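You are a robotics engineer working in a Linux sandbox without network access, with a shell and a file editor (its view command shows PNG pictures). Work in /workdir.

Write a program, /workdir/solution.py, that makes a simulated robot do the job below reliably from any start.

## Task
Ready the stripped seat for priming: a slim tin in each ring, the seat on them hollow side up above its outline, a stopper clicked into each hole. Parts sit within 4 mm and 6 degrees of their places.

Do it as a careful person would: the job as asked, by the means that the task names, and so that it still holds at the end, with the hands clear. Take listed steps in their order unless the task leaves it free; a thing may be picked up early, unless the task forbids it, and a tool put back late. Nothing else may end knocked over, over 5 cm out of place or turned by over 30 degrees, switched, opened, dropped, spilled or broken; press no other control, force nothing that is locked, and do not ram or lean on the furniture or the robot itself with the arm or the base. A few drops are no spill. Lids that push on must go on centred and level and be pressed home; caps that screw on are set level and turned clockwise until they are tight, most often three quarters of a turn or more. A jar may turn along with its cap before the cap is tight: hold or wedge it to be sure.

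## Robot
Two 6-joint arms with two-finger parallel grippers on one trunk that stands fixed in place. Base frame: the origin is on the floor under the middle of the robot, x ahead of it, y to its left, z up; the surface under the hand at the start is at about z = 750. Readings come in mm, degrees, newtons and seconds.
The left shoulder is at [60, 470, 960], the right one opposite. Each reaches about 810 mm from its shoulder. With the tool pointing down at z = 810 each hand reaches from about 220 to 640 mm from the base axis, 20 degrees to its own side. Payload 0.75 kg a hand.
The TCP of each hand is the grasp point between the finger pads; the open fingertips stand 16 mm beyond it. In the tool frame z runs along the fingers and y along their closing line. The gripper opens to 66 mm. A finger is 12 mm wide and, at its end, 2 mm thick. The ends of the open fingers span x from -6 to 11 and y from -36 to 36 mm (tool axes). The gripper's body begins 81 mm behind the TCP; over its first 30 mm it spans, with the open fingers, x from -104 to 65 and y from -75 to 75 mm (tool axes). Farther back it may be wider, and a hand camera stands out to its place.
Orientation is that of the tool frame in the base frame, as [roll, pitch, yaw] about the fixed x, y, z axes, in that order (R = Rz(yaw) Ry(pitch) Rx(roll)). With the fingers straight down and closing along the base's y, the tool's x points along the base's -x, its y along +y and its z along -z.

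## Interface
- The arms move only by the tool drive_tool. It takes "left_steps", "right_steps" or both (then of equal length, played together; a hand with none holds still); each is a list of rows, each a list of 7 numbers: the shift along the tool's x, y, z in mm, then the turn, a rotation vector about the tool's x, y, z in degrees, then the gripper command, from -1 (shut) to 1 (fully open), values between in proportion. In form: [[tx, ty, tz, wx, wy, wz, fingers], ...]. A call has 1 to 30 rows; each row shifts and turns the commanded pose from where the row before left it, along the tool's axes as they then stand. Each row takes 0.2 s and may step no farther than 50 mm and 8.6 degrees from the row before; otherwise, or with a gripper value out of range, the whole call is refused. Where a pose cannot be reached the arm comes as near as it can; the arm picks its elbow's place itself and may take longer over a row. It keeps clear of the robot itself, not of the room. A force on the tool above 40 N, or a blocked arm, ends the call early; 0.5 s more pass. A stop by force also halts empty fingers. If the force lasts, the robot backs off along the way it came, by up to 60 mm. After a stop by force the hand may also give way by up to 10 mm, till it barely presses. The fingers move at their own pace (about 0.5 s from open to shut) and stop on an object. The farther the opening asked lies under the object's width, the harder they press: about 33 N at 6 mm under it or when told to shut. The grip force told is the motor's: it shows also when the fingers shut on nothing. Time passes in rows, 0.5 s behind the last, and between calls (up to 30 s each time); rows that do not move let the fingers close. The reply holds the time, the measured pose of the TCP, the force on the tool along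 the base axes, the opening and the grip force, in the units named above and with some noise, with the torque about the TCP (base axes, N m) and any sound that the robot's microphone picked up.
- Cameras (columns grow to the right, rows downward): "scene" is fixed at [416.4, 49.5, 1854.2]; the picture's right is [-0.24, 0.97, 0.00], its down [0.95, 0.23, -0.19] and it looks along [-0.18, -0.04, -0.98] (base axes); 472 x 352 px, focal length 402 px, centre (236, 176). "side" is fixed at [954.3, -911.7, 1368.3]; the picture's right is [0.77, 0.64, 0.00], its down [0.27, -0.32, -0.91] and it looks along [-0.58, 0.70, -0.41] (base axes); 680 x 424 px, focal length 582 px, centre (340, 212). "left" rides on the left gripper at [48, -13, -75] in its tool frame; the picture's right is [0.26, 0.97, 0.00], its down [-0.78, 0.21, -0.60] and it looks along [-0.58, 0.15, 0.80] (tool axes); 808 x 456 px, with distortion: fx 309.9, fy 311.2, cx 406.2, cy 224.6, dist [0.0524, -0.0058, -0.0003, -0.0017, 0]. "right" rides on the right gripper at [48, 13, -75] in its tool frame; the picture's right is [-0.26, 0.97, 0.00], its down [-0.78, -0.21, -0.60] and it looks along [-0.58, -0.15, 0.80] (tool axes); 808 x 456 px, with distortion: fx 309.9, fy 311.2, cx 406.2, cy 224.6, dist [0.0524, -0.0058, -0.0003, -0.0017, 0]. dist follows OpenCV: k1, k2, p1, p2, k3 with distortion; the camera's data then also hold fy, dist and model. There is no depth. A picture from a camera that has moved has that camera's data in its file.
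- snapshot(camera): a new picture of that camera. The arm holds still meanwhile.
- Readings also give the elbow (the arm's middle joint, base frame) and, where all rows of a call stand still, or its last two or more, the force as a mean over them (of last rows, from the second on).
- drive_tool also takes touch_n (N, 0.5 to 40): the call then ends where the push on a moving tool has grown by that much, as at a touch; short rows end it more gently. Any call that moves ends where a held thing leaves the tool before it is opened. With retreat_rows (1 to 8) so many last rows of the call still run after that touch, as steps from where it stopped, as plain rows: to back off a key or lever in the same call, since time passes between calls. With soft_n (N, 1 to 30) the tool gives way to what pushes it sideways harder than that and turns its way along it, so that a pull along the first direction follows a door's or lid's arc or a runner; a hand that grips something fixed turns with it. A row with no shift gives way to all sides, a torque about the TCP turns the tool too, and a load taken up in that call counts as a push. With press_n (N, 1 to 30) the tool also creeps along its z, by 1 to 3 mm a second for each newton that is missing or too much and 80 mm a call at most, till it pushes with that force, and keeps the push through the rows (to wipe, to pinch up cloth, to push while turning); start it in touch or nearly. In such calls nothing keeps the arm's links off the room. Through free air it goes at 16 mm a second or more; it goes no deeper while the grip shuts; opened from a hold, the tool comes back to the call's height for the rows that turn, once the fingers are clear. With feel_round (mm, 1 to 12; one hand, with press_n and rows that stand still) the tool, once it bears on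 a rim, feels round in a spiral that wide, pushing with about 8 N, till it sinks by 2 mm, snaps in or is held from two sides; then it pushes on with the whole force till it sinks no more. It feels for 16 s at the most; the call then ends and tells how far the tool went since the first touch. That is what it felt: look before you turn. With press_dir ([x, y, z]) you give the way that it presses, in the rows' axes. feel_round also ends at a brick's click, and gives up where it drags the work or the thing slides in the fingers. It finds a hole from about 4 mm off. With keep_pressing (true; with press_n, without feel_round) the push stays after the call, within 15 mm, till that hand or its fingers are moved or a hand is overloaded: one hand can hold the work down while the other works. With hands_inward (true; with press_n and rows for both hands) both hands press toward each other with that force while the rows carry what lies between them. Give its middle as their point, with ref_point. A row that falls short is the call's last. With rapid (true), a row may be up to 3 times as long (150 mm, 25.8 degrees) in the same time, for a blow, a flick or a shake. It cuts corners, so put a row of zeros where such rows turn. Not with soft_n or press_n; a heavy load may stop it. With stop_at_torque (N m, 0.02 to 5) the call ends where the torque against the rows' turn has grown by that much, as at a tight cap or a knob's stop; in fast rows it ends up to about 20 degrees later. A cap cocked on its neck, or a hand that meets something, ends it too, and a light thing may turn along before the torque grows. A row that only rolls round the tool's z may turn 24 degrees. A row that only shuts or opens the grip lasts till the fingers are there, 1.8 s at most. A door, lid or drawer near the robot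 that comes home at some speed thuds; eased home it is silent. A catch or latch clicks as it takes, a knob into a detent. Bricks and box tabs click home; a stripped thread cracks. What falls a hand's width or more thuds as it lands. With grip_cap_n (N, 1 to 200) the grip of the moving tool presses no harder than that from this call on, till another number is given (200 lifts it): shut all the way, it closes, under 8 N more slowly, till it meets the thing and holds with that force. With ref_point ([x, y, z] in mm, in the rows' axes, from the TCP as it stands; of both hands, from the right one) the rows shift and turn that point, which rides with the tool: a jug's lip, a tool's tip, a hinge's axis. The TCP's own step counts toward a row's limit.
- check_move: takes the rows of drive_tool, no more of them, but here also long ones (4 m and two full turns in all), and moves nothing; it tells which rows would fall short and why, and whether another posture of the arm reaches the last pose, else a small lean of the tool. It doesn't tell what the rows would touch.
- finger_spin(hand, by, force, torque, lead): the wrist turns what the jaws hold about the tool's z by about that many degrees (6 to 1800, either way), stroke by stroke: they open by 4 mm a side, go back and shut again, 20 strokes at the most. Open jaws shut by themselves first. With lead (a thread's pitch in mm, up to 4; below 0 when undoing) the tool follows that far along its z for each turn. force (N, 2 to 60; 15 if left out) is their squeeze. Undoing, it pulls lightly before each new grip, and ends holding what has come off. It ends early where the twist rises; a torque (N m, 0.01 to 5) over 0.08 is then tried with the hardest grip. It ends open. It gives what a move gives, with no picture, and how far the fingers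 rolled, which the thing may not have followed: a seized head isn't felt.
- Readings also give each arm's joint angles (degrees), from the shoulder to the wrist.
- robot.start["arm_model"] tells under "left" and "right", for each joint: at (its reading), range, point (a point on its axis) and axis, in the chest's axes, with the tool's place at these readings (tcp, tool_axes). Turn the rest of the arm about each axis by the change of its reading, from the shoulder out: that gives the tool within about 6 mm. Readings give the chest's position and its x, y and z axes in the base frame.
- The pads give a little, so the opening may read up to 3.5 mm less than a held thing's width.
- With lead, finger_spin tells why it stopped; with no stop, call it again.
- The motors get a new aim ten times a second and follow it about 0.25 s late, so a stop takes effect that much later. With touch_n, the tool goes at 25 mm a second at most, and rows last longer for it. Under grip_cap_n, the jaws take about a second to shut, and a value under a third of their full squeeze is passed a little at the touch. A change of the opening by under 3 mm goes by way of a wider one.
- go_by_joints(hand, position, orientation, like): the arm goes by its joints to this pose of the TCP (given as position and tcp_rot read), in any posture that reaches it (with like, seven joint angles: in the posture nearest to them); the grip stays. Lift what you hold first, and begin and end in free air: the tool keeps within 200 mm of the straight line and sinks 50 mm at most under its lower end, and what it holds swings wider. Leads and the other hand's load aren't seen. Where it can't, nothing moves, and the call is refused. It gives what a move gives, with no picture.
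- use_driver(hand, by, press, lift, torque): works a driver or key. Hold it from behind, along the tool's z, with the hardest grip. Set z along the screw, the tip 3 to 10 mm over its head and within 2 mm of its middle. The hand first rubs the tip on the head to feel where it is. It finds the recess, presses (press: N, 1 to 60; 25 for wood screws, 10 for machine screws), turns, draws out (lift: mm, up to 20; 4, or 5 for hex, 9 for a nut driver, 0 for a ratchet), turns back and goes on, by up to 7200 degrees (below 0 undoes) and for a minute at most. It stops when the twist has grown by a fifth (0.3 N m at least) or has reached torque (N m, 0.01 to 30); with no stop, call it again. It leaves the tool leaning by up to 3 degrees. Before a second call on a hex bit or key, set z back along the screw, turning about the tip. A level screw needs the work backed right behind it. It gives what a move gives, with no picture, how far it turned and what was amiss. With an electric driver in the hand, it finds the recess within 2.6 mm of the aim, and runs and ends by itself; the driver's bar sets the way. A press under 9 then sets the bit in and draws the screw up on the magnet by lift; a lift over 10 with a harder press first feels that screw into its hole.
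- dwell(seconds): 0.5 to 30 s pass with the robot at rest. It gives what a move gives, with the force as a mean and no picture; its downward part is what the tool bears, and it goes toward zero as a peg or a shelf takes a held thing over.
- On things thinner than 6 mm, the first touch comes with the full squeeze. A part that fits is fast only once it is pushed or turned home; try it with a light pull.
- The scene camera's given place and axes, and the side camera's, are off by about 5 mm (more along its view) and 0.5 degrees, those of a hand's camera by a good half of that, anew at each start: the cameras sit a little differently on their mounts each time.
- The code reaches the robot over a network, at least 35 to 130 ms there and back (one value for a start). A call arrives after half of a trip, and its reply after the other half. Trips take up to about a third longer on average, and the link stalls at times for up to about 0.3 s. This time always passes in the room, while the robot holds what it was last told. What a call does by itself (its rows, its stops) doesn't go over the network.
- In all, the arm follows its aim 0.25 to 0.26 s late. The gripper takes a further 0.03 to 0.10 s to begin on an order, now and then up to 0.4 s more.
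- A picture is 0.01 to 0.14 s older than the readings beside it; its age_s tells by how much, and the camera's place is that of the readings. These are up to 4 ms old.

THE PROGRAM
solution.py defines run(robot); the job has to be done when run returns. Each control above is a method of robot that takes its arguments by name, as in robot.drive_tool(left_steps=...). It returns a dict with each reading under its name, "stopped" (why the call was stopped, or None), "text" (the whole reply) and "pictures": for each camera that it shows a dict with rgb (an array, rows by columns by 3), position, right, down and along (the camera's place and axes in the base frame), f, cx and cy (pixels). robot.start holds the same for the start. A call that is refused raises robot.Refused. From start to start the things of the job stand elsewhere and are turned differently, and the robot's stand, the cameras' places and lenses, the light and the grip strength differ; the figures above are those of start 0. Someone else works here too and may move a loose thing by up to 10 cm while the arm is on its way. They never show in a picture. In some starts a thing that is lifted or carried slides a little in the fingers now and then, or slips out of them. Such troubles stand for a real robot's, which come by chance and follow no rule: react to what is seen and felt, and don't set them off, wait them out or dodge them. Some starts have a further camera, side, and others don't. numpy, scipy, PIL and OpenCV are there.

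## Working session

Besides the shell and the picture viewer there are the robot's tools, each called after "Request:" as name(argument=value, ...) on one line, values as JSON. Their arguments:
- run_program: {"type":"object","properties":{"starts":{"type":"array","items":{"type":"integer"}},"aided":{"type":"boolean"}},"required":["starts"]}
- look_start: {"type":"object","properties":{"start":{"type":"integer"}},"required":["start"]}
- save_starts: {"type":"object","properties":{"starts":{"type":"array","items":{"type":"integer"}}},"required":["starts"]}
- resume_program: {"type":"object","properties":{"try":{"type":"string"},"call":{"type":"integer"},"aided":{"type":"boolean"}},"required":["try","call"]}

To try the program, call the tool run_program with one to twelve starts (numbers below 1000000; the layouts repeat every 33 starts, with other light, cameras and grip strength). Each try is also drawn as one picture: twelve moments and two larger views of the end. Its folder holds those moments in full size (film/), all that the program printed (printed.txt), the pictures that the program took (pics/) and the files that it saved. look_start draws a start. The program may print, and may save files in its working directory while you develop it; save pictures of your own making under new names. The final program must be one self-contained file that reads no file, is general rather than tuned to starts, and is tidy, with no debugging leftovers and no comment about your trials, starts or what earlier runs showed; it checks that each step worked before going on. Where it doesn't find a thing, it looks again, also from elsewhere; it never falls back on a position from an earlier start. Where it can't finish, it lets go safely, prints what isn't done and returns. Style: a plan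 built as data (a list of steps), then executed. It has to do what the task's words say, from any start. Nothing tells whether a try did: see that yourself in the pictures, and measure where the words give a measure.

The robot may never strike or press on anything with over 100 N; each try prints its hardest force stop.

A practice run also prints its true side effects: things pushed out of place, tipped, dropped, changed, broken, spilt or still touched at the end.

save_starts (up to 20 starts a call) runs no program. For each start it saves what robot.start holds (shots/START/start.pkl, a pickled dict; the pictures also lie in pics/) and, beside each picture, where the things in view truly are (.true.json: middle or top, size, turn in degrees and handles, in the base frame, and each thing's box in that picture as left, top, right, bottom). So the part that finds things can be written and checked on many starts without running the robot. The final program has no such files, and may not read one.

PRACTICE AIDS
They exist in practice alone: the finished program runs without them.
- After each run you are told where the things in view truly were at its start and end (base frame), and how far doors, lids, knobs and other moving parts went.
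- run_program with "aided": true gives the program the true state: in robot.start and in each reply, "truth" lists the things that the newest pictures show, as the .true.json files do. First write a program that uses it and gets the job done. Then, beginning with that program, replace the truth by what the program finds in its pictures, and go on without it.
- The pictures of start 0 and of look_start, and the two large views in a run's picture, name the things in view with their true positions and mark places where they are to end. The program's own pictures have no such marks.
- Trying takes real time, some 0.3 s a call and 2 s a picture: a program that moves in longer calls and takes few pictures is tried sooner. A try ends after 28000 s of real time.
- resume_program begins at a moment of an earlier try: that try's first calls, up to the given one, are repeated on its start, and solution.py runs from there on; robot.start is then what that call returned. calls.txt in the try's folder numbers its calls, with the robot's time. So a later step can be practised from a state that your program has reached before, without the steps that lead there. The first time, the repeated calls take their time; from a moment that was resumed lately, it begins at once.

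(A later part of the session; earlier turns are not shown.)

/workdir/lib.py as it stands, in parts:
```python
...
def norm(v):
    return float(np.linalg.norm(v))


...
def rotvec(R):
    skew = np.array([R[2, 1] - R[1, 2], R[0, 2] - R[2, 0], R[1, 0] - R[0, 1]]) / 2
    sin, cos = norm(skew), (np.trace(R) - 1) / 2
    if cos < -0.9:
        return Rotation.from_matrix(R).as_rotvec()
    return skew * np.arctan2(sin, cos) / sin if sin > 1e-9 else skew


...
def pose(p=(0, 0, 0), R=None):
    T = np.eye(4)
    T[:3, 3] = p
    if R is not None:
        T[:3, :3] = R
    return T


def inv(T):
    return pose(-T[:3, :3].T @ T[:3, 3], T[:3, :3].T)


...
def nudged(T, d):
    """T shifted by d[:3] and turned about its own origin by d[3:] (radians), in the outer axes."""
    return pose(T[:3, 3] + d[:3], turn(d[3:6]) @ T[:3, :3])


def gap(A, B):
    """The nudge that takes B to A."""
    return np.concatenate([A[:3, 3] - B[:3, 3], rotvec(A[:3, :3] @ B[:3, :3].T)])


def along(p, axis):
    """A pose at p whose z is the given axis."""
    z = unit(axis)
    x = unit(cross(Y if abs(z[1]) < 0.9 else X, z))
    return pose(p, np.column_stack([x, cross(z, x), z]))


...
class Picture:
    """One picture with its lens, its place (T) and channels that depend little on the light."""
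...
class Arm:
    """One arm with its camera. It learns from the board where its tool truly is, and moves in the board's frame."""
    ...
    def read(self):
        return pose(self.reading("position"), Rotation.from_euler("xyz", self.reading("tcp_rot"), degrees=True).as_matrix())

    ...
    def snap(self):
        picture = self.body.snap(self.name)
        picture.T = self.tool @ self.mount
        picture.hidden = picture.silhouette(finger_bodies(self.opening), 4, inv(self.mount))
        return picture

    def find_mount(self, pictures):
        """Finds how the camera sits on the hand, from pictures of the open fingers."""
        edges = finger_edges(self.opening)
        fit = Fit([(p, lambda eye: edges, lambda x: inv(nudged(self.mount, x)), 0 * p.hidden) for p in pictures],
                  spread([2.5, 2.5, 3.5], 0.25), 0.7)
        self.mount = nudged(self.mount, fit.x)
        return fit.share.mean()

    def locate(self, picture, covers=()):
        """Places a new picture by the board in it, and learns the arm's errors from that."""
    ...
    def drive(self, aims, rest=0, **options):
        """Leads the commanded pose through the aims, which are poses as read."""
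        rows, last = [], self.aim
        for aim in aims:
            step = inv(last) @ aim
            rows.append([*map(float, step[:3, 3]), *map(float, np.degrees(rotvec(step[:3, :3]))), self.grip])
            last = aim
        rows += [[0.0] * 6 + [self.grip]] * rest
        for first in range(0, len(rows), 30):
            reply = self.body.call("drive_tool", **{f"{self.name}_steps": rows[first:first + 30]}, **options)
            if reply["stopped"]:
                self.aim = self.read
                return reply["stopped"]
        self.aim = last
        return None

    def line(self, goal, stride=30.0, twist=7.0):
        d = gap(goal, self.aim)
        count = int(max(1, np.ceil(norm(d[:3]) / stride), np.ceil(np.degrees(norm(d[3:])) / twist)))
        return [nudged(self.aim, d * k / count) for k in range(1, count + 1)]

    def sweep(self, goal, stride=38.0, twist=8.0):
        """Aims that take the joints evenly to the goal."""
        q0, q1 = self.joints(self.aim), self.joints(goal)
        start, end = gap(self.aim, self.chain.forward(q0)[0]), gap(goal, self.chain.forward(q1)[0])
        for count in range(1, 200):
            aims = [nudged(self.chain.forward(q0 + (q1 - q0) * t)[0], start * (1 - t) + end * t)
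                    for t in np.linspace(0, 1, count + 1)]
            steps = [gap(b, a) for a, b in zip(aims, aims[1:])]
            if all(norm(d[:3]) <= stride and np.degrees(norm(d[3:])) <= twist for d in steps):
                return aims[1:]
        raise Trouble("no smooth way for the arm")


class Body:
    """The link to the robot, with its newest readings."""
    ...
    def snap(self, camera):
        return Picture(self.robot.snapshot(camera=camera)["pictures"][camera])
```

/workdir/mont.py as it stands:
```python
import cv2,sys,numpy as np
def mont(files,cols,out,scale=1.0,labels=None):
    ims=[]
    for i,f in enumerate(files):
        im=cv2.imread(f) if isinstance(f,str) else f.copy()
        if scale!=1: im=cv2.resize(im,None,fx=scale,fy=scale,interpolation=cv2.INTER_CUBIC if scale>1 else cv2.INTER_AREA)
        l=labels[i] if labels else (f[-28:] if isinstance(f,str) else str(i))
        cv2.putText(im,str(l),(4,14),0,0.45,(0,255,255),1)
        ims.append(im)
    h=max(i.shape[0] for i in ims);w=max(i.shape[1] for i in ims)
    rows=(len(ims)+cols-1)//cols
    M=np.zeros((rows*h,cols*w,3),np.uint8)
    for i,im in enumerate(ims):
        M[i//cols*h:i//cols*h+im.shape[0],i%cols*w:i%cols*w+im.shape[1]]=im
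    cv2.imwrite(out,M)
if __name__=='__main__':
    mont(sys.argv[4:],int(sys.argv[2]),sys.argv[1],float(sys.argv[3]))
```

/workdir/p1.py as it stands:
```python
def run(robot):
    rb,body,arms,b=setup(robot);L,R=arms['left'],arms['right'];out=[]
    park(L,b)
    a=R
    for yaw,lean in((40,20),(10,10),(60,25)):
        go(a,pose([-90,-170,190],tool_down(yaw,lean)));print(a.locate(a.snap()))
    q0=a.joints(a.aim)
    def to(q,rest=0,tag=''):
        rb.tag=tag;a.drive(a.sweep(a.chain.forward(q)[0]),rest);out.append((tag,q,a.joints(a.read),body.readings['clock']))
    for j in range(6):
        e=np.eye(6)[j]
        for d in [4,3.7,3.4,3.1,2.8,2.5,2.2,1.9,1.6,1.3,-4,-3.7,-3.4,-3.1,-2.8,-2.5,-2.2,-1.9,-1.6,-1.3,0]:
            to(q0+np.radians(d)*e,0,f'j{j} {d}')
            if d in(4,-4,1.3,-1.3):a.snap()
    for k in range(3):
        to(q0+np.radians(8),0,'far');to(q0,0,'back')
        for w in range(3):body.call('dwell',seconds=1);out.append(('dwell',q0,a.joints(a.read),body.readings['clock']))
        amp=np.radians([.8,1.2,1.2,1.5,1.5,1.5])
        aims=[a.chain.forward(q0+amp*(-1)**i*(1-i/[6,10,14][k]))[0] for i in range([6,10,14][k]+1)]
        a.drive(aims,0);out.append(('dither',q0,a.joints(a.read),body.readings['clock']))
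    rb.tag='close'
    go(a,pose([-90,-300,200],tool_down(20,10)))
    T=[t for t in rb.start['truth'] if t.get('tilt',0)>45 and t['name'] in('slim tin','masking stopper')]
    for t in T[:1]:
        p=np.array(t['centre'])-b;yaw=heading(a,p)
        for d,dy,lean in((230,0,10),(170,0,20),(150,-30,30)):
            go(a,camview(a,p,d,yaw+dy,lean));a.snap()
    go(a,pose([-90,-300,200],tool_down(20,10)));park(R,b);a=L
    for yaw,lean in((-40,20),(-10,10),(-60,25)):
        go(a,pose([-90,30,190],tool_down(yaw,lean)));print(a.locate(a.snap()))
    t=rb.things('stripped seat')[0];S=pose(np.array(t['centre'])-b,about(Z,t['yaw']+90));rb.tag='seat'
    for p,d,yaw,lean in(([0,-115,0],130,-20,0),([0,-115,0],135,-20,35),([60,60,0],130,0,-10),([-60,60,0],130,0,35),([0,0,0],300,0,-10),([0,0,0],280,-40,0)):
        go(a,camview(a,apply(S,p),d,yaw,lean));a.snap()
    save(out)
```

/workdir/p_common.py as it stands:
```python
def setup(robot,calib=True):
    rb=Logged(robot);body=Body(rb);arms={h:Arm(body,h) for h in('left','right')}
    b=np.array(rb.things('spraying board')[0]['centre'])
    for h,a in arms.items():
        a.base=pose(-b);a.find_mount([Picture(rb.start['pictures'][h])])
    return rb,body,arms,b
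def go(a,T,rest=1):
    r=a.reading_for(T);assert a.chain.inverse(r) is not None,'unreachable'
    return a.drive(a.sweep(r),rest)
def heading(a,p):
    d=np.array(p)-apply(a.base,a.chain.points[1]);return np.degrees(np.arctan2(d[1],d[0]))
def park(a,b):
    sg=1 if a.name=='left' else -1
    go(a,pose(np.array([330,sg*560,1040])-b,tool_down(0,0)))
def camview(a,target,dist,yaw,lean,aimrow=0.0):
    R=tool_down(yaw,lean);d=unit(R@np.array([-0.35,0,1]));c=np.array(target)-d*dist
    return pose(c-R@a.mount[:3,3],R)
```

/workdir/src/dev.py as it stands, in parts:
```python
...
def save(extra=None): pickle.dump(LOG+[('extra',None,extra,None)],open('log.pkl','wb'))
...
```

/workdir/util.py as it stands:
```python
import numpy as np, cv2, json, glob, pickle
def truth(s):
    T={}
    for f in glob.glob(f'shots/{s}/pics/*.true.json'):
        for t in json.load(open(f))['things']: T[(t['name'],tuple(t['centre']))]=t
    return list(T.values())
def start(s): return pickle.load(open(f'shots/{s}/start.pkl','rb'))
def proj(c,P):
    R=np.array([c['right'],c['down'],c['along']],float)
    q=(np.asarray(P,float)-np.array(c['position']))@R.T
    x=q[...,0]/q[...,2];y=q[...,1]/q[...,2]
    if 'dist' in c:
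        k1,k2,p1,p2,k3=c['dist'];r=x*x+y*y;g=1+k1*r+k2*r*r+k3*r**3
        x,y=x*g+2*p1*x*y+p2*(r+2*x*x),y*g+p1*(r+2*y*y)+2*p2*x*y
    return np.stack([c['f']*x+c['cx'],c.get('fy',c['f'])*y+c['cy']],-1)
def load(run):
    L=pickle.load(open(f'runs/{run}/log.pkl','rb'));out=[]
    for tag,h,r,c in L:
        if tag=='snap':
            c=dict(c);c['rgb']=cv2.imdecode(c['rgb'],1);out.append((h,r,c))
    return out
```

Request:
run_program(starts=[11,22], aided=true)

```text
start 11: the program crashed; ended at 127 s after 169 calls; force stops 0; side effects: none; picture: runs/007_start11/film.png
truly, at the start (base frame, mm): stripped seat middle [422.0, 327.0, 767.0], turned -90.0 degrees; slim tin middle [371.0, -11.0, 805.0], turned -103.0 degrees; slim tin middle [411.0, -425.0, 777.0], turned 174.0 degrees; masking stopper middle [316.0, 96.0, 772.0], turned 25.0 degrees; masking stopper middle [381.0, -92.0, 772.0], turned -157.0 degrees; masking stopper middle [480.0, -405.0, 763.0], turned 1.0 degrees; spraying board middle [422.0, 70.0, 759.0], turned -90.0 degrees; sanding block middle [595.0, 100.0, 765.0], turned -86.0 degrees; cotton rag middle [626.0, 267.0, 756.0], its own corners [[670.0, 307.0, 753.0], [721.0, 207.0, 753.0], [568.0, 169.0, 753.0], [535.0, 333.0, 753.0]], 94% lying open; cordless drill gear slider middle [730.0, 42.0, 988.0], slid to 0.0 (shut 0.0, open 14.0); rusty bolt middle [595.0, 400.0, 764.0], turned -90.0 degrees; cordless drill reversing slider middle [733.0, 51.0, 908.0], slid to 0.0 (shut 0.0, open 6.0); cordless drill middle [730.0, 32.0, 896.0], turned -90.0 degrees; cordless drill trigger middle [730.0, 27.0, 904.0], slid to -0.0 (shut 0.0, open 9.0); wire brush middle [572.0, -95.0, 770.0], turned -90.0 degrees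; battery pack middle [730.0, 60.0, 778.0], turned -90.0 degrees
truly, at the end (base frame, mm): stripped seat middle [422.0, 327.0, 767.0], turned -90.0 degrees; slim tin middle [371.0, -11.0, 805.0], turned -103.0 degrees; slim tin middle [411.0, -425.0, 777.0], turned 174.0 degrees; masking stopper middle [316.0, 96.0, 772.0], turned 25.0 degrees; masking stopper middle [381.0, -92.0, 772.0], turned -157.0 degrees; masking stopper middle [480.0, -405.0, 763.0], turned 1.0 degrees; spraying board middle [422.0, 70.0, 759.0], turned -90.0 degrees; wire brush middle [572.0, -95.0, 770.0], turned -90.0 degrees; flat screwdriver middle [625.0, -100.0, 765.0], turned 92.0 degrees; sanding block middle [595.0, 100.0, 765.0], turned -86.0 degrees; hub cap middle [625.0, -300.0, 782.0], turned -70.0 degrees; rusty nut middle [575.0, 435.0, 752.0], turned -90.0 degrees; tricycle wheel middle [625.0, -300.0, 765.0], turned -70.0 degrees; cordless drill wire brush middle [730.0, -113.0, 952.0], turned to 0.0 degrees (shut 0.0, open 360.0); rusty bolt middle [595.0, 400.0, 764.0], turned -90.0 degrees; cordless drill trigger middle [730.0, 27.0, 904.0], slid to -0.0 (shut 0.0, open 9.0)
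truly, parts that move: cordless drill gear slider slides from 0 (shut) to 14 (open) mm: 0 at the start, 0 to 0 on the way, 0 at the end; cordless drill reversing slider slides from 0 (shut) to 6 (open) mm: 0 at the start, 0 to 0 on the way, 0 at the end; cordless drill trigger slides from 0 (shut) to 9 (open) mm: -0 at the start, -0 to -0 on the way, -0 at the end; cordless drill wire brush turns from 0 (shut) to 360 (open) degrees: 0 at the start, 0 to 0 on the way, 0 at the end
True
True
True
Traceback (most recent call last):
  File "solution.py", line 649, in run
    a.drive(aims,0);out.append(('dither',q0,a.joints(a.read),body.readings['clock']))
    ~~~~~~~^^^^^^^^
  File "solution.py", line 548, in drive
    reply = self.body.call("drive_tool", **{f"{self.name}_steps": rows[first:first + 30]}, **options)
  File "solution.py", line 580, in call
    reply = getattr(self.robot, control)(**arguments)
  File "solution.py", line 597, in f
    r=getattr(s.r,name)(**kw); s.n+=1
Refused: row 2 steps farther than a row can; nothing moved

start 22: the program crashed; ended at 127 s after 169 calls; force stops 0; side effects: none; picture: runs/007_start22/film.png
truly, at the start (base frame, mm): stripped seat middle [494.0, 376.0, 767.0], turned 95.0 degrees; slim tin middle [535.0, -334.0, 805.0], turned -21.0 degrees; slim tin middle [454.0, -163.0, 805.0], turned -63.0 degrees; masking stopper middle [421.0, -21.0, 772.0], turned 159.0 degrees; masking stopper middle [521.0, -103.0, 766.0], turned -12.0 degrees; masking stopper middle [498.0, -4.0, 766.0], turned -32.0 degrees; spraying board middle [522.0, 70.0, 759.0], turned -90.0 degrees; wire brush middle [672.0, -95.0, 770.0], turned -90.0 degrees
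truly, at the end (base frame, mm): stripped seat middle [494.0, 376.0, 767.0], turned 95.0 degrees; slim tin middle [535.0, -334.0, 805.0], turned -21.0 degrees; slim tin middle [454.0, -163.0, 805.0], turned -63.0 degrees; masking stopper middle [421.0, -21.0, 772.0], turned 159.0 degrees; masking stopper middle [521.0, -103.0, 766.0], turned -12.0 degrees; masking stopper middle [498.0, -4.0, 766.0], turned -32.0 degrees; spraying board middle [522.0, 70.0, 759.0], turned -90.0 degrees; wire brush middle [672.0, -95.0, 770.0], turned -90.0 degrees; flat screwdriver middle [725.0, -100.0, 765.0], turned 92.0 degrees; sanding block middle [695.0, 100.0, 765.0], turned -86.0 degrees; hub cap middle [725.0, -300.0, 782.0], turned -70.0 degrees; tricycle wheel middle [725.0, -300.0, 765.0], turned -70.0 degrees; cordless drill wire brush middle [830.0, -113.0, 952.0], turned to 0.0 degrees (shut 0.0, open 360.0); cordless drill trigger middle [830.0, 27.0, 904.0], slid to -0.0 (shut 0.0, open 9.0); cordless drill middle [830.0, 32.0, 896.0], turned -90.0 degrees; cordless drill gear slider middle [830.0, 42.0, 988.0], slid to 0.0 (shut 0.0, open 14.0)
truly, parts that move: cordless drill wire brush turns from 0 (shut) to 360 (open) degrees: 0 at the start, 0 to 0 on the way, 0 at the end; cordless drill trigger slides from 0 (shut) to 9 (open) mm: -0 at the start, -0 to -0 on the way, -0 at the end; cordless drill gear slider slides from 0 (shut) to 14 (open) mm: 0 at the start, 0 to 0 on the way, 0 at the end
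True
True
True
Traceback (most recent call last):
  File "solution.py", line 649, in run
    a.drive(aims,0);out.append(('dither',q0,a.joints(a.read),body.readings['clock']))
    ~~~~~~~^^^^^^^^
  File "solution.py", line 548, in drive
    reply = self.body.call("drive_tool", **{f"{self.name}_steps": rows[first:first + 30]}, **options)
  File "solution.py", line 580, in call
    reply = getattr(self.robot, control)(**arguments)
  File "solution.py", line 597, in f
    r=getattr(s.r,name)(**kw); s.n+=1
Refused: row 2 steps farther than a row can; nothing moved
```

```bash
cd /workdir; python3 - <<'E'
s=open('src/d_arm.py').read()
s=s.replace('''        for aim in aims:
            step = inv(last) @ aim
            rows.append([*map(float, step[:3, 3]), *map(float, np.degrees(rotvec(step[:3, :3]))), self.grip])
            last = aim
''','''        for aim in aims:
            for part in between(last, aim, 48.0, 8.4):
                step = inv(last) @ part
                rows.append([*map(float, step[:3, 3]), *map(float, np.degrees(rotvec(step[:3, :3]))), self.grip])
                last = part
''')
a=s.index("    def line(self");b=s.index("    def sweep(")
s=s[:a]+s[b:]
open('src/d_arm.py','w').write(s)
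s=open('src/a_geometry.py').read()
s=s.replace('''def along(p''','''def between(A, B, stride=30.0, twist=7.0):
    """Poses on the straight way from A to B, without A, at most so many millimetres and degrees apart."""
    d = gap(B, A)
    count = int(max(1, np.ceil(norm(d[:3]) / stride), np.ceil(np.degrees(norm(d[3:])) / twist)))
    return [nudged(A, d * k / count) for k in range(1, count + 1)]


def along(p''')
open('src/a_geometry.py','w').write(s)
s=open('p1.py').read().replace('def run(robot):','def main(robot):').replace(";out=[]",";out=OUT").replace("    save(out)\n","")
s=s.replace("for k in range(3):","for k in range(3):").replace("[.8,1.2,1.2,1.5,1.5,1.5]","[.8,1.0,1.0,1.5,-1.5,1.5]")
open('p1.py','w').write(s)
E
cat >> p_common.py <<'E'
OUT=[]
def run(robot):
    try: main(robot)
    finally: save(OUT)
E
cat p_common.py p1.py > p.py; ./build.sh p.py
```

```text
(no output)
```

Request:
run_program(starts=[11,22], aided=true)

```text
start 11: the program ran to its end; ended at 184 s after 202 calls; force stops 0; side effects: none; picture: runs/008_start11/film.png
truly, at the start (base frame, mm): stripped seat middle [422.0, 327.0, 767.0], turned -90.0 degrees; slim tin middle [371.0, -11.0, 805.0], turned -103.0 degrees; slim tin middle [411.0, -425.0, 777.0], turned 174.0 degrees; masking stopper middle [316.0, 96.0, 772.0], turned 25.0 degrees; masking stopper middle [381.0, -92.0, 772.0], turned -157.0 degrees; masking stopper middle [480.0, -405.0, 763.0], turned 1.0 degrees; spraying board middle [422.0, 70.0, 759.0], turned -90.0 degrees; sanding block middle [595.0, 100.0, 765.0], turned -86.0 degrees; cotton rag middle [626.0, 267.0, 756.0], its own corners [[670.0, 307.0, 753.0], [721.0, 207.0, 753.0], [568.0, 169.0, 753.0], [535.0, 333.0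, 753.0]], 94% lying open; cordless drill gear slider middle [730.0, 42.0, 988.0], slid to 0.0 (shut 0.0, open 14.0); rusty bolt middle [595.0, 400.0, 764.0], turned -90.0 degrees; cordless drill reversing slider middle [733.0, 51.0, 908.0], slid to 0.0 (shut 0.0, open 6.0); cordless drill middle [730.0, 32.0, 896.0], turned -90.0 degrees; cordless drill trigger middle [730.0, 27.0, 904.0], slid to -0.0 (shut 0.0, open 9.0); wire brush middle [572.0, -95.0, 770.0], turned -90.0 degrees; battery pack middle [730.0, 60.0, 778.0], turned -90.0 degrees
truly, at the end (base frame, mm): stripped seat middle [422.0, 327.0, 767.0], turned -90.0 degrees; slim tin middle [371.0, -11.0, 805.0], turned -103.0 degrees; slim tin middle [411.0, -425.0, 777.0], turned 174.0 degrees; masking stopper middle [316.0, 96.0, 772.0], turned 25.0 degrees; masking stopper middle [381.0, -92.0, 772.0], turned -157.0 degrees; masking stopper middle [480.0, -405.0, 763.0], turned 1.0 degrees; rusty bolt middle [595.0, 400.0, 764.0], turned -90.0 degrees; cotton rag middle [626.0, 267.0, 756.0], its own corners [[670.0, 307.0, 753.0], [721.0, 207.0, 753.0], [568.0, 169.0, 753.0], [535.0, 333.0, 753.0]], 94% lying open; spraying board middle [422.0, 70.0, 759.0], turned -90.0 degrees; sanding block middle [595.0, 100.0, 765.0], turned -86.0 degrees; steel parts dish middle [625.0, -468.0, 771.0], turned -90.0 degrees; lid middle [765.0, -510.0, 985.0], turned -110.0 degrees
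truly, parts that move: cordless drill gear slider slides from 0 (shut) to 14 (open) mm: 0 at the start, 0 to 0 on the way, 0 at the end; cordless drill reversing slider slides from 0 (shut) to 6 (open) mm: 0 at the start, 0 to 0 on the way, 0 at the end; cordless drill trigger slides from 0 (shut) to 9 (open) mm: -0 at the start, -0 to -0 on the way, -0 at the end; cordless drill wire brush turns from 0 (shut) to 360 (open) degrees: 0 at the start, 0 to 0 on the way, 0 at the end
True
True
True
True
True
True

start 22: the program ran to its end; ended at 179 s after 202 calls; force stops 0; side effects: none; picture: runs/008_start22/film.png
truly, at the start (base frame, mm): stripped seat middle [494.0, 376.0, 767.0], turned 95.0 degrees; slim tin middle [535.0, -334.0, 805.0], turned -21.0 degrees; slim tin middle [454.0, -163.0, 805.0], turned -63.0 degrees; masking stopper middle [421.0, -21.0, 772.0], turned 159.0 degrees; masking stopper middle [521.0, -103.0, 766.0], turned -12.0 degrees; masking stopper middle [498.0, -4.0, 766.0], turned -32.0 degrees; spraying board middle [522.0, 70.0, 759.0], turned -90.0 degrees; wire brush middle [672.0, -95.0, 770.0], turned -90.0 degrees
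truly, at the end (base frame, mm): stripped seat middle [494.0, 376.0, 767.0], turned 95.0 degrees; slim tin middle [535.0, -334.0, 805.0], turned -22.0 degrees; slim tin middle [442.0, -157.0, 805.0], turned -61.0 degrees; masking stopper middle [421.0, -21.0, 772.0], turned 159.0 degrees; masking stopper middle [521.0, -103.0, 766.0], turned -12.0 degrees; masking stopper middle [498.0, -4.0, 766.0], turned -32.0 degrees; rusty nut middle [675.0, 435.0, 752.0], turned -90.0 degrees; rusty bolt middle [695.0, 400.0, 764.0], turned -90.0 degrees; rusty washer middle [710.0, 438.0, 751.0], turned -90.0 degrees; cotton rag middle [726.0, 267.0, 756.0], its own corners [[770.0, 307.0, 753.0], [821.0, 207.0, 753.0], [668.0, 169.0, 753.0], [635.0, 333.0, 753.0]], 94% lying open; spraying board middle [522.0, 70.0, 759.0], turned -90.0 degrees; sanding block middle [695.0, 100.0, 765.0], turned -86.0 degrees
truly, parts that move: cordless drill wire brush turns from 0 (shut) to 360 (open) degrees: 0 at the start, 0 to 0 on the way, 0 at the end; cordless drill trigger slides from 0 (shut) to 9 (open) mm: -0 at the start, -0 to -0 on the way, -0 at the end; cordless drill gear slider slides from 0 (shut) to 14 (open) mm: 0 at the start, 0 to 0 on the way, 0 at the end; cordless drill reversing slider slides from 0 (shut) to 6 (open) mm: 0 at the start, 0 to 0 on the way, 0 at the end
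True
True
True
True
True
True
```

```bash
cd /workdir; cat > t2.py <<'E'
from util import *
from lib import *
from mont import mont
np.set_printoptions(precision=2,suppress=True,linewidth=200)
class Fake:
    def __init__(s,st):s.start=st
    def snapshot(s,camera):return {'pictures':{camera:s.c}}
ims=[]
for run in('008_start11','008_start22'):
    L=pickle.load(open(f'runs/{run}/log.pkl','rb'));out=L[-1][2]
    for j in range(6):
        o=[x for x in out if x[0].startswith(f'j{j}')];print(j,np.array([np.degrees(x[2]-x[1])[j] for x in o]))
    for x in out[126:]:print(x[0],np.degrees(x[2]-x[1]),x[3])
    s=int(run[9:]);st=start(s);b=np.array([t for t in truth(s) if t['name']=='spraying board'][0]['centre'])
    rb=Fake(st);body=Body(rb);a=Arm(body,'right');a.base=pose(-b);a.find_mount([Picture(st['pictures']['right'])])
    D=load(run)
    for rep in range(2):
      for h,r,c in D:
        if r['tag'] in('close','seat'):
            if rep==0:ims.append(c['rgb'][...,::-1])
            continue
        if h!='right':continue
        body.readings.update(r);rb.c=c;p=a.snap();a.locate(p)
        if rep and run=='008_start11':print(r['tag'],p.fit.x*[1,1,1,57,57,57],end=' | ' if '-' not in r['tag'] else '\n')
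mont([i[:300,150:650] for i in ims[:3]+ims[12:15]+ims[6:12]],3,'v/a.png',1.25)
E
python3 t2.py
```

```text
0 [-0.36 -0.03  0.01  0.22  0.16  0.16 -0.01 -0.03 -0.    0.08  0.12 -0.22 -0.42 -0.25 -0.32 -0.28 -0.24 -0.21 -0.34 -0.31 -0.21]
1 [-1.19 -0.64 -0.32  0.01  0.31  0.6   0.88  1.12  1.4   1.24  1.18  0.83  0.55  0.2  -0.08 -0.38 -0.66 -0.87 -0.66 -0.81 -0.77]
2 [-0.33  0.2   0.28  0.42  0.54  0.39  0.32  0.61  0.42  0.38  0.56  0.21 -0.08 -0.01 -0.13 -0.24 -0.26 -0.12 -0.06 -0.33 -0.33]
3 [-0.02  0.45  0.67  0.05  0.36  0.34  0.4   0.51  0.44  0.57  0.76  0.13 -0.17  0.47  0.35 -0.04  0.13 -0.17  0.31 -0.07 -0.13]
4 [-0.34  0.28  0.64  0.47  0.26  0.4   0.23  0.53  0.43  0.21  0.74 -0.05  0.01 -0.28 -0.53 -0.62 -0.35 -0.54  0.07 -0.25 -0.12]
5 [-0.55 -0.25 -0.25 -0.02 -0.4  -0.2   0.1   0.31  0.08 -0.15  0.06 -0.24 -0.22 -0.51 -0.68 -0.49 -0.47 -0.47 -0.46 -0.76 -0.54]
far [-0.26 -0.78 -0.54 -0.45 -0.18 -0.28] 110.9
back [0.38 1.14 0.65 0.12 0.47 0.39] 112.5
dwell [0.32 1.05 0.59 0.08 0.31 0.37] 114.0
dwell [0.32 1.06 0.43 0.1  0.36 0.37] 115.6
dwell [0.28 1.03 0.39 0.14 0.34 0.3 ] 117.1
dither [-0.05  0.93 -0.04  0.36  0.09 -0.32] 119.1
far [-0.38 -0.99 -0.37 -0.04 -0.47 -0.32] 120.6
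back [ 0.08  1.16  0.52  0.3   0.51 -0.2 ] 122.2
dwell [-0.06  1.16  0.3   0.39  0.44 -0.29] 123.8
dwell [-0.14  1.07  0.29  0.45  0.45 -0.4 ] 125.3
dwell [-0.07  1.04  0.18  0.28  0.46 -0.19] 126.9
dither [-0.04  0.9   0.08  0.23  0.08  0.15] 129.6
far [-0.35 -0.79 -0.38  0.13 -0.29 -0.78] 131.2
back [ 0.01  1.8  -0.06  0.41  0.57 -0.25] 132.9
dwell [-0.03  1.76 -0.13  0.42  0.38 -0.39] 134.5
dwell [-0.06  1.75 -0.16  0.47  0.33 -0.44] 136.1
dwell [-0.04  1.68 -0.13  0.33  0.24 -0.32] 137.6
dither [-0.22  0.71  0.3   0.15 -0.15 -0.23] 141.2
 [-0.02  0.04 -0.11  0.05  0.13  0.03] |  [ 0.44 -0.36  0.59 -0.03  0.01 -0.05] |  [-0.03  0.04 -0.22 -0.05  0.04  0.02] | j0 4 [ 0.44 -0.32  0.04 -0.02 -0.03 -0.09] | j0 1.3 [-0.2   0.04  0.07  0.03  0.03  0.06] | j0 -4 [-0.63  0.34 -0.18 -0.03  0.04  0.04]
j0 -1.3 [ 0.05 -0.02 -0.17 -0.04 -0.03 -0.03]
j1 4 [-0.09 -0.4   0.91  0.17 -0.1   0.05] | j1 1.3 [-0.01 -0.29 -0.24 -0.01  0.07 -0.  ] | j1 -4 [-0.    0.27 -0.77 -0.1   0.11 -0.03]
j1 -1.3 [-0.08  0.16 -0.07 -0.02 -0.03  0.04]
j2 4 [ 0.94  0.66  1.18  0.26 -0.25  0.15] | j2 1.3 [ 0.19 -0.06  0.1   0.02 -0.01  0.05] | j2 -4 [-0.83 -0.45 -0.89 -0.17  0.13 -0.04]
j2 -1.3 [-0.05  0.18 -0.09  0.03 -0.07 -0.01]
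j3 4 [ 0.25 -0.14  0.12 -0.03 -0.06 -0.04] | j3 1.3 [-0.35 -0.2   0.1   0.    0.04 -0.06] | j3 -4 [-0.35  0.43 -0.19  0.17  0.08 -0.06]
j3 -1.3 [-0.01  0.22 -0.23 -0.01  0.02  0.  ]
j4 4 [ 0.46  0.1   0.27  0.09 -0.12  0.02] | j4 1.3 [ 0.02 -0.06 -0.04 -0.06 -0.03 -0.01] | j4 -4 [-0.63 -0.01 -0.41 -0.1   0.07  0.05]
j4 -1.3 [-0.01  0.12 -0.13 -0.02 -0.02  0.01]
j5 4 [ 0.11 -0.    0.12 -0.02 -0.05 -0.01] | j5 1.3 [ 0.08 -0.1   0.26  0.01 -0.07 -0.07] | j5 -4 [ 0.09  0.05  0.11  0.04 -0.07  0.02]
j5 -1.3 [ 0.04  0.07 -0.08 -0.04 -0.04  0.01]
0 [-0.14  0.07  0.2   0.2   0.13  0.14  0.11  0.05  0.06  0.2  -0.04 -0.29 -0.14 -0.3  -0.19 -0.02 -0.15 -0.07 -0.29 -0.26 -0.11]
1 [-0.8  -0.42 -0.13  0.16  0.49  0.78  1.04  1.37  1.41  1.45  1.3   0.93  0.65  0.36  0.06 -0.28 -0.57 -0.66 -0.67 -0.75 -0.74]
2 [-0.61 -0.16  0.15  0.1   0.25  0.33  0.66  0.2   0.52  0.54  0.12 -0.35 -0.64 -0.61 -0.66 -0.24 -0.56 -0.56 -0.25 -0.57 -0.45]
3 [ 0.31  0.68  0.59  0.38  0.55  0.35  0.19  0.57  0.39  0.64  0.6  -0.08  0.12  0.28 -0.02  0.35  0.05 -0.12  0.06  0.38 -0.06]
4 [ 0.02  0.55  0.91  0.64  0.96  0.5   0.78  0.94  0.65  0.98  0.8   0.38  0.06  0.22 -0.12  0.1  -0.22 -0.05  0.41  0.13  0.09]
5 [-0.17  0.13 -0.21 -0.02 -0.29  0.    0.04 -0.33 -0.02 -0.09  0.33 -0.2  -0.2  -0.38 -0.55 -0.85 -0.24 -0.45 -0.22 -0.4  -0.5 ]
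far [-0.33 -0.71 -0.78 -0.26  0.19 -0.32] 111.0
back [-0.04  1.39  0.04  0.2   0.93  0.01] 112.7
dwell [-0.11  1.38 -0.1   0.13  0.76 -0.09] 114.2
dwell [-0.12  1.29 -0.12  0.21  0.67 -0.15] 115.8
dwell [-0.13  1.24 -0.12  0.25  0.64 -0.18] 117.3
dither [-0.24  1.01 -0.21  0.18  0.63 -0.3 ] 119.3
far [-0.47 -0.94 -0.86 -0.11  0.14 -0.56] 120.8
back [0.11 1.34 0.37 0.53 0.71 0.17] 122.4
dwell [0.05 1.27 0.2  0.32 0.7  0.08] 124.0
dwell [0.01 1.24 0.12 0.37 0.72 0.04] 125.5
dwell [0.03 1.2  0.04 0.26 0.71 0.14] 127.0
dither [-0.09  0.93 -0.04  0.14  0.21  0.03] 129.8
far [-0.07 -0.77 -0.79 -0.15  0.17 -0.01] 131.5
back [ 0.08  1.41 -0.19  0.18  1.33  0.35] 133.0
dwell [ 0.03  1.4  -0.31  0.2   1.06  0.1 ] 134.6
dwell [ 0.02  1.26 -0.26  0.15  0.93  0.14] 136.1
dwell [ 0.02  1.24 -0.28  0.19  0.88  0.11] 137.7
dither [-0.01  0.91 -0.1  -0.06  0.24  0.06] 141.2
```

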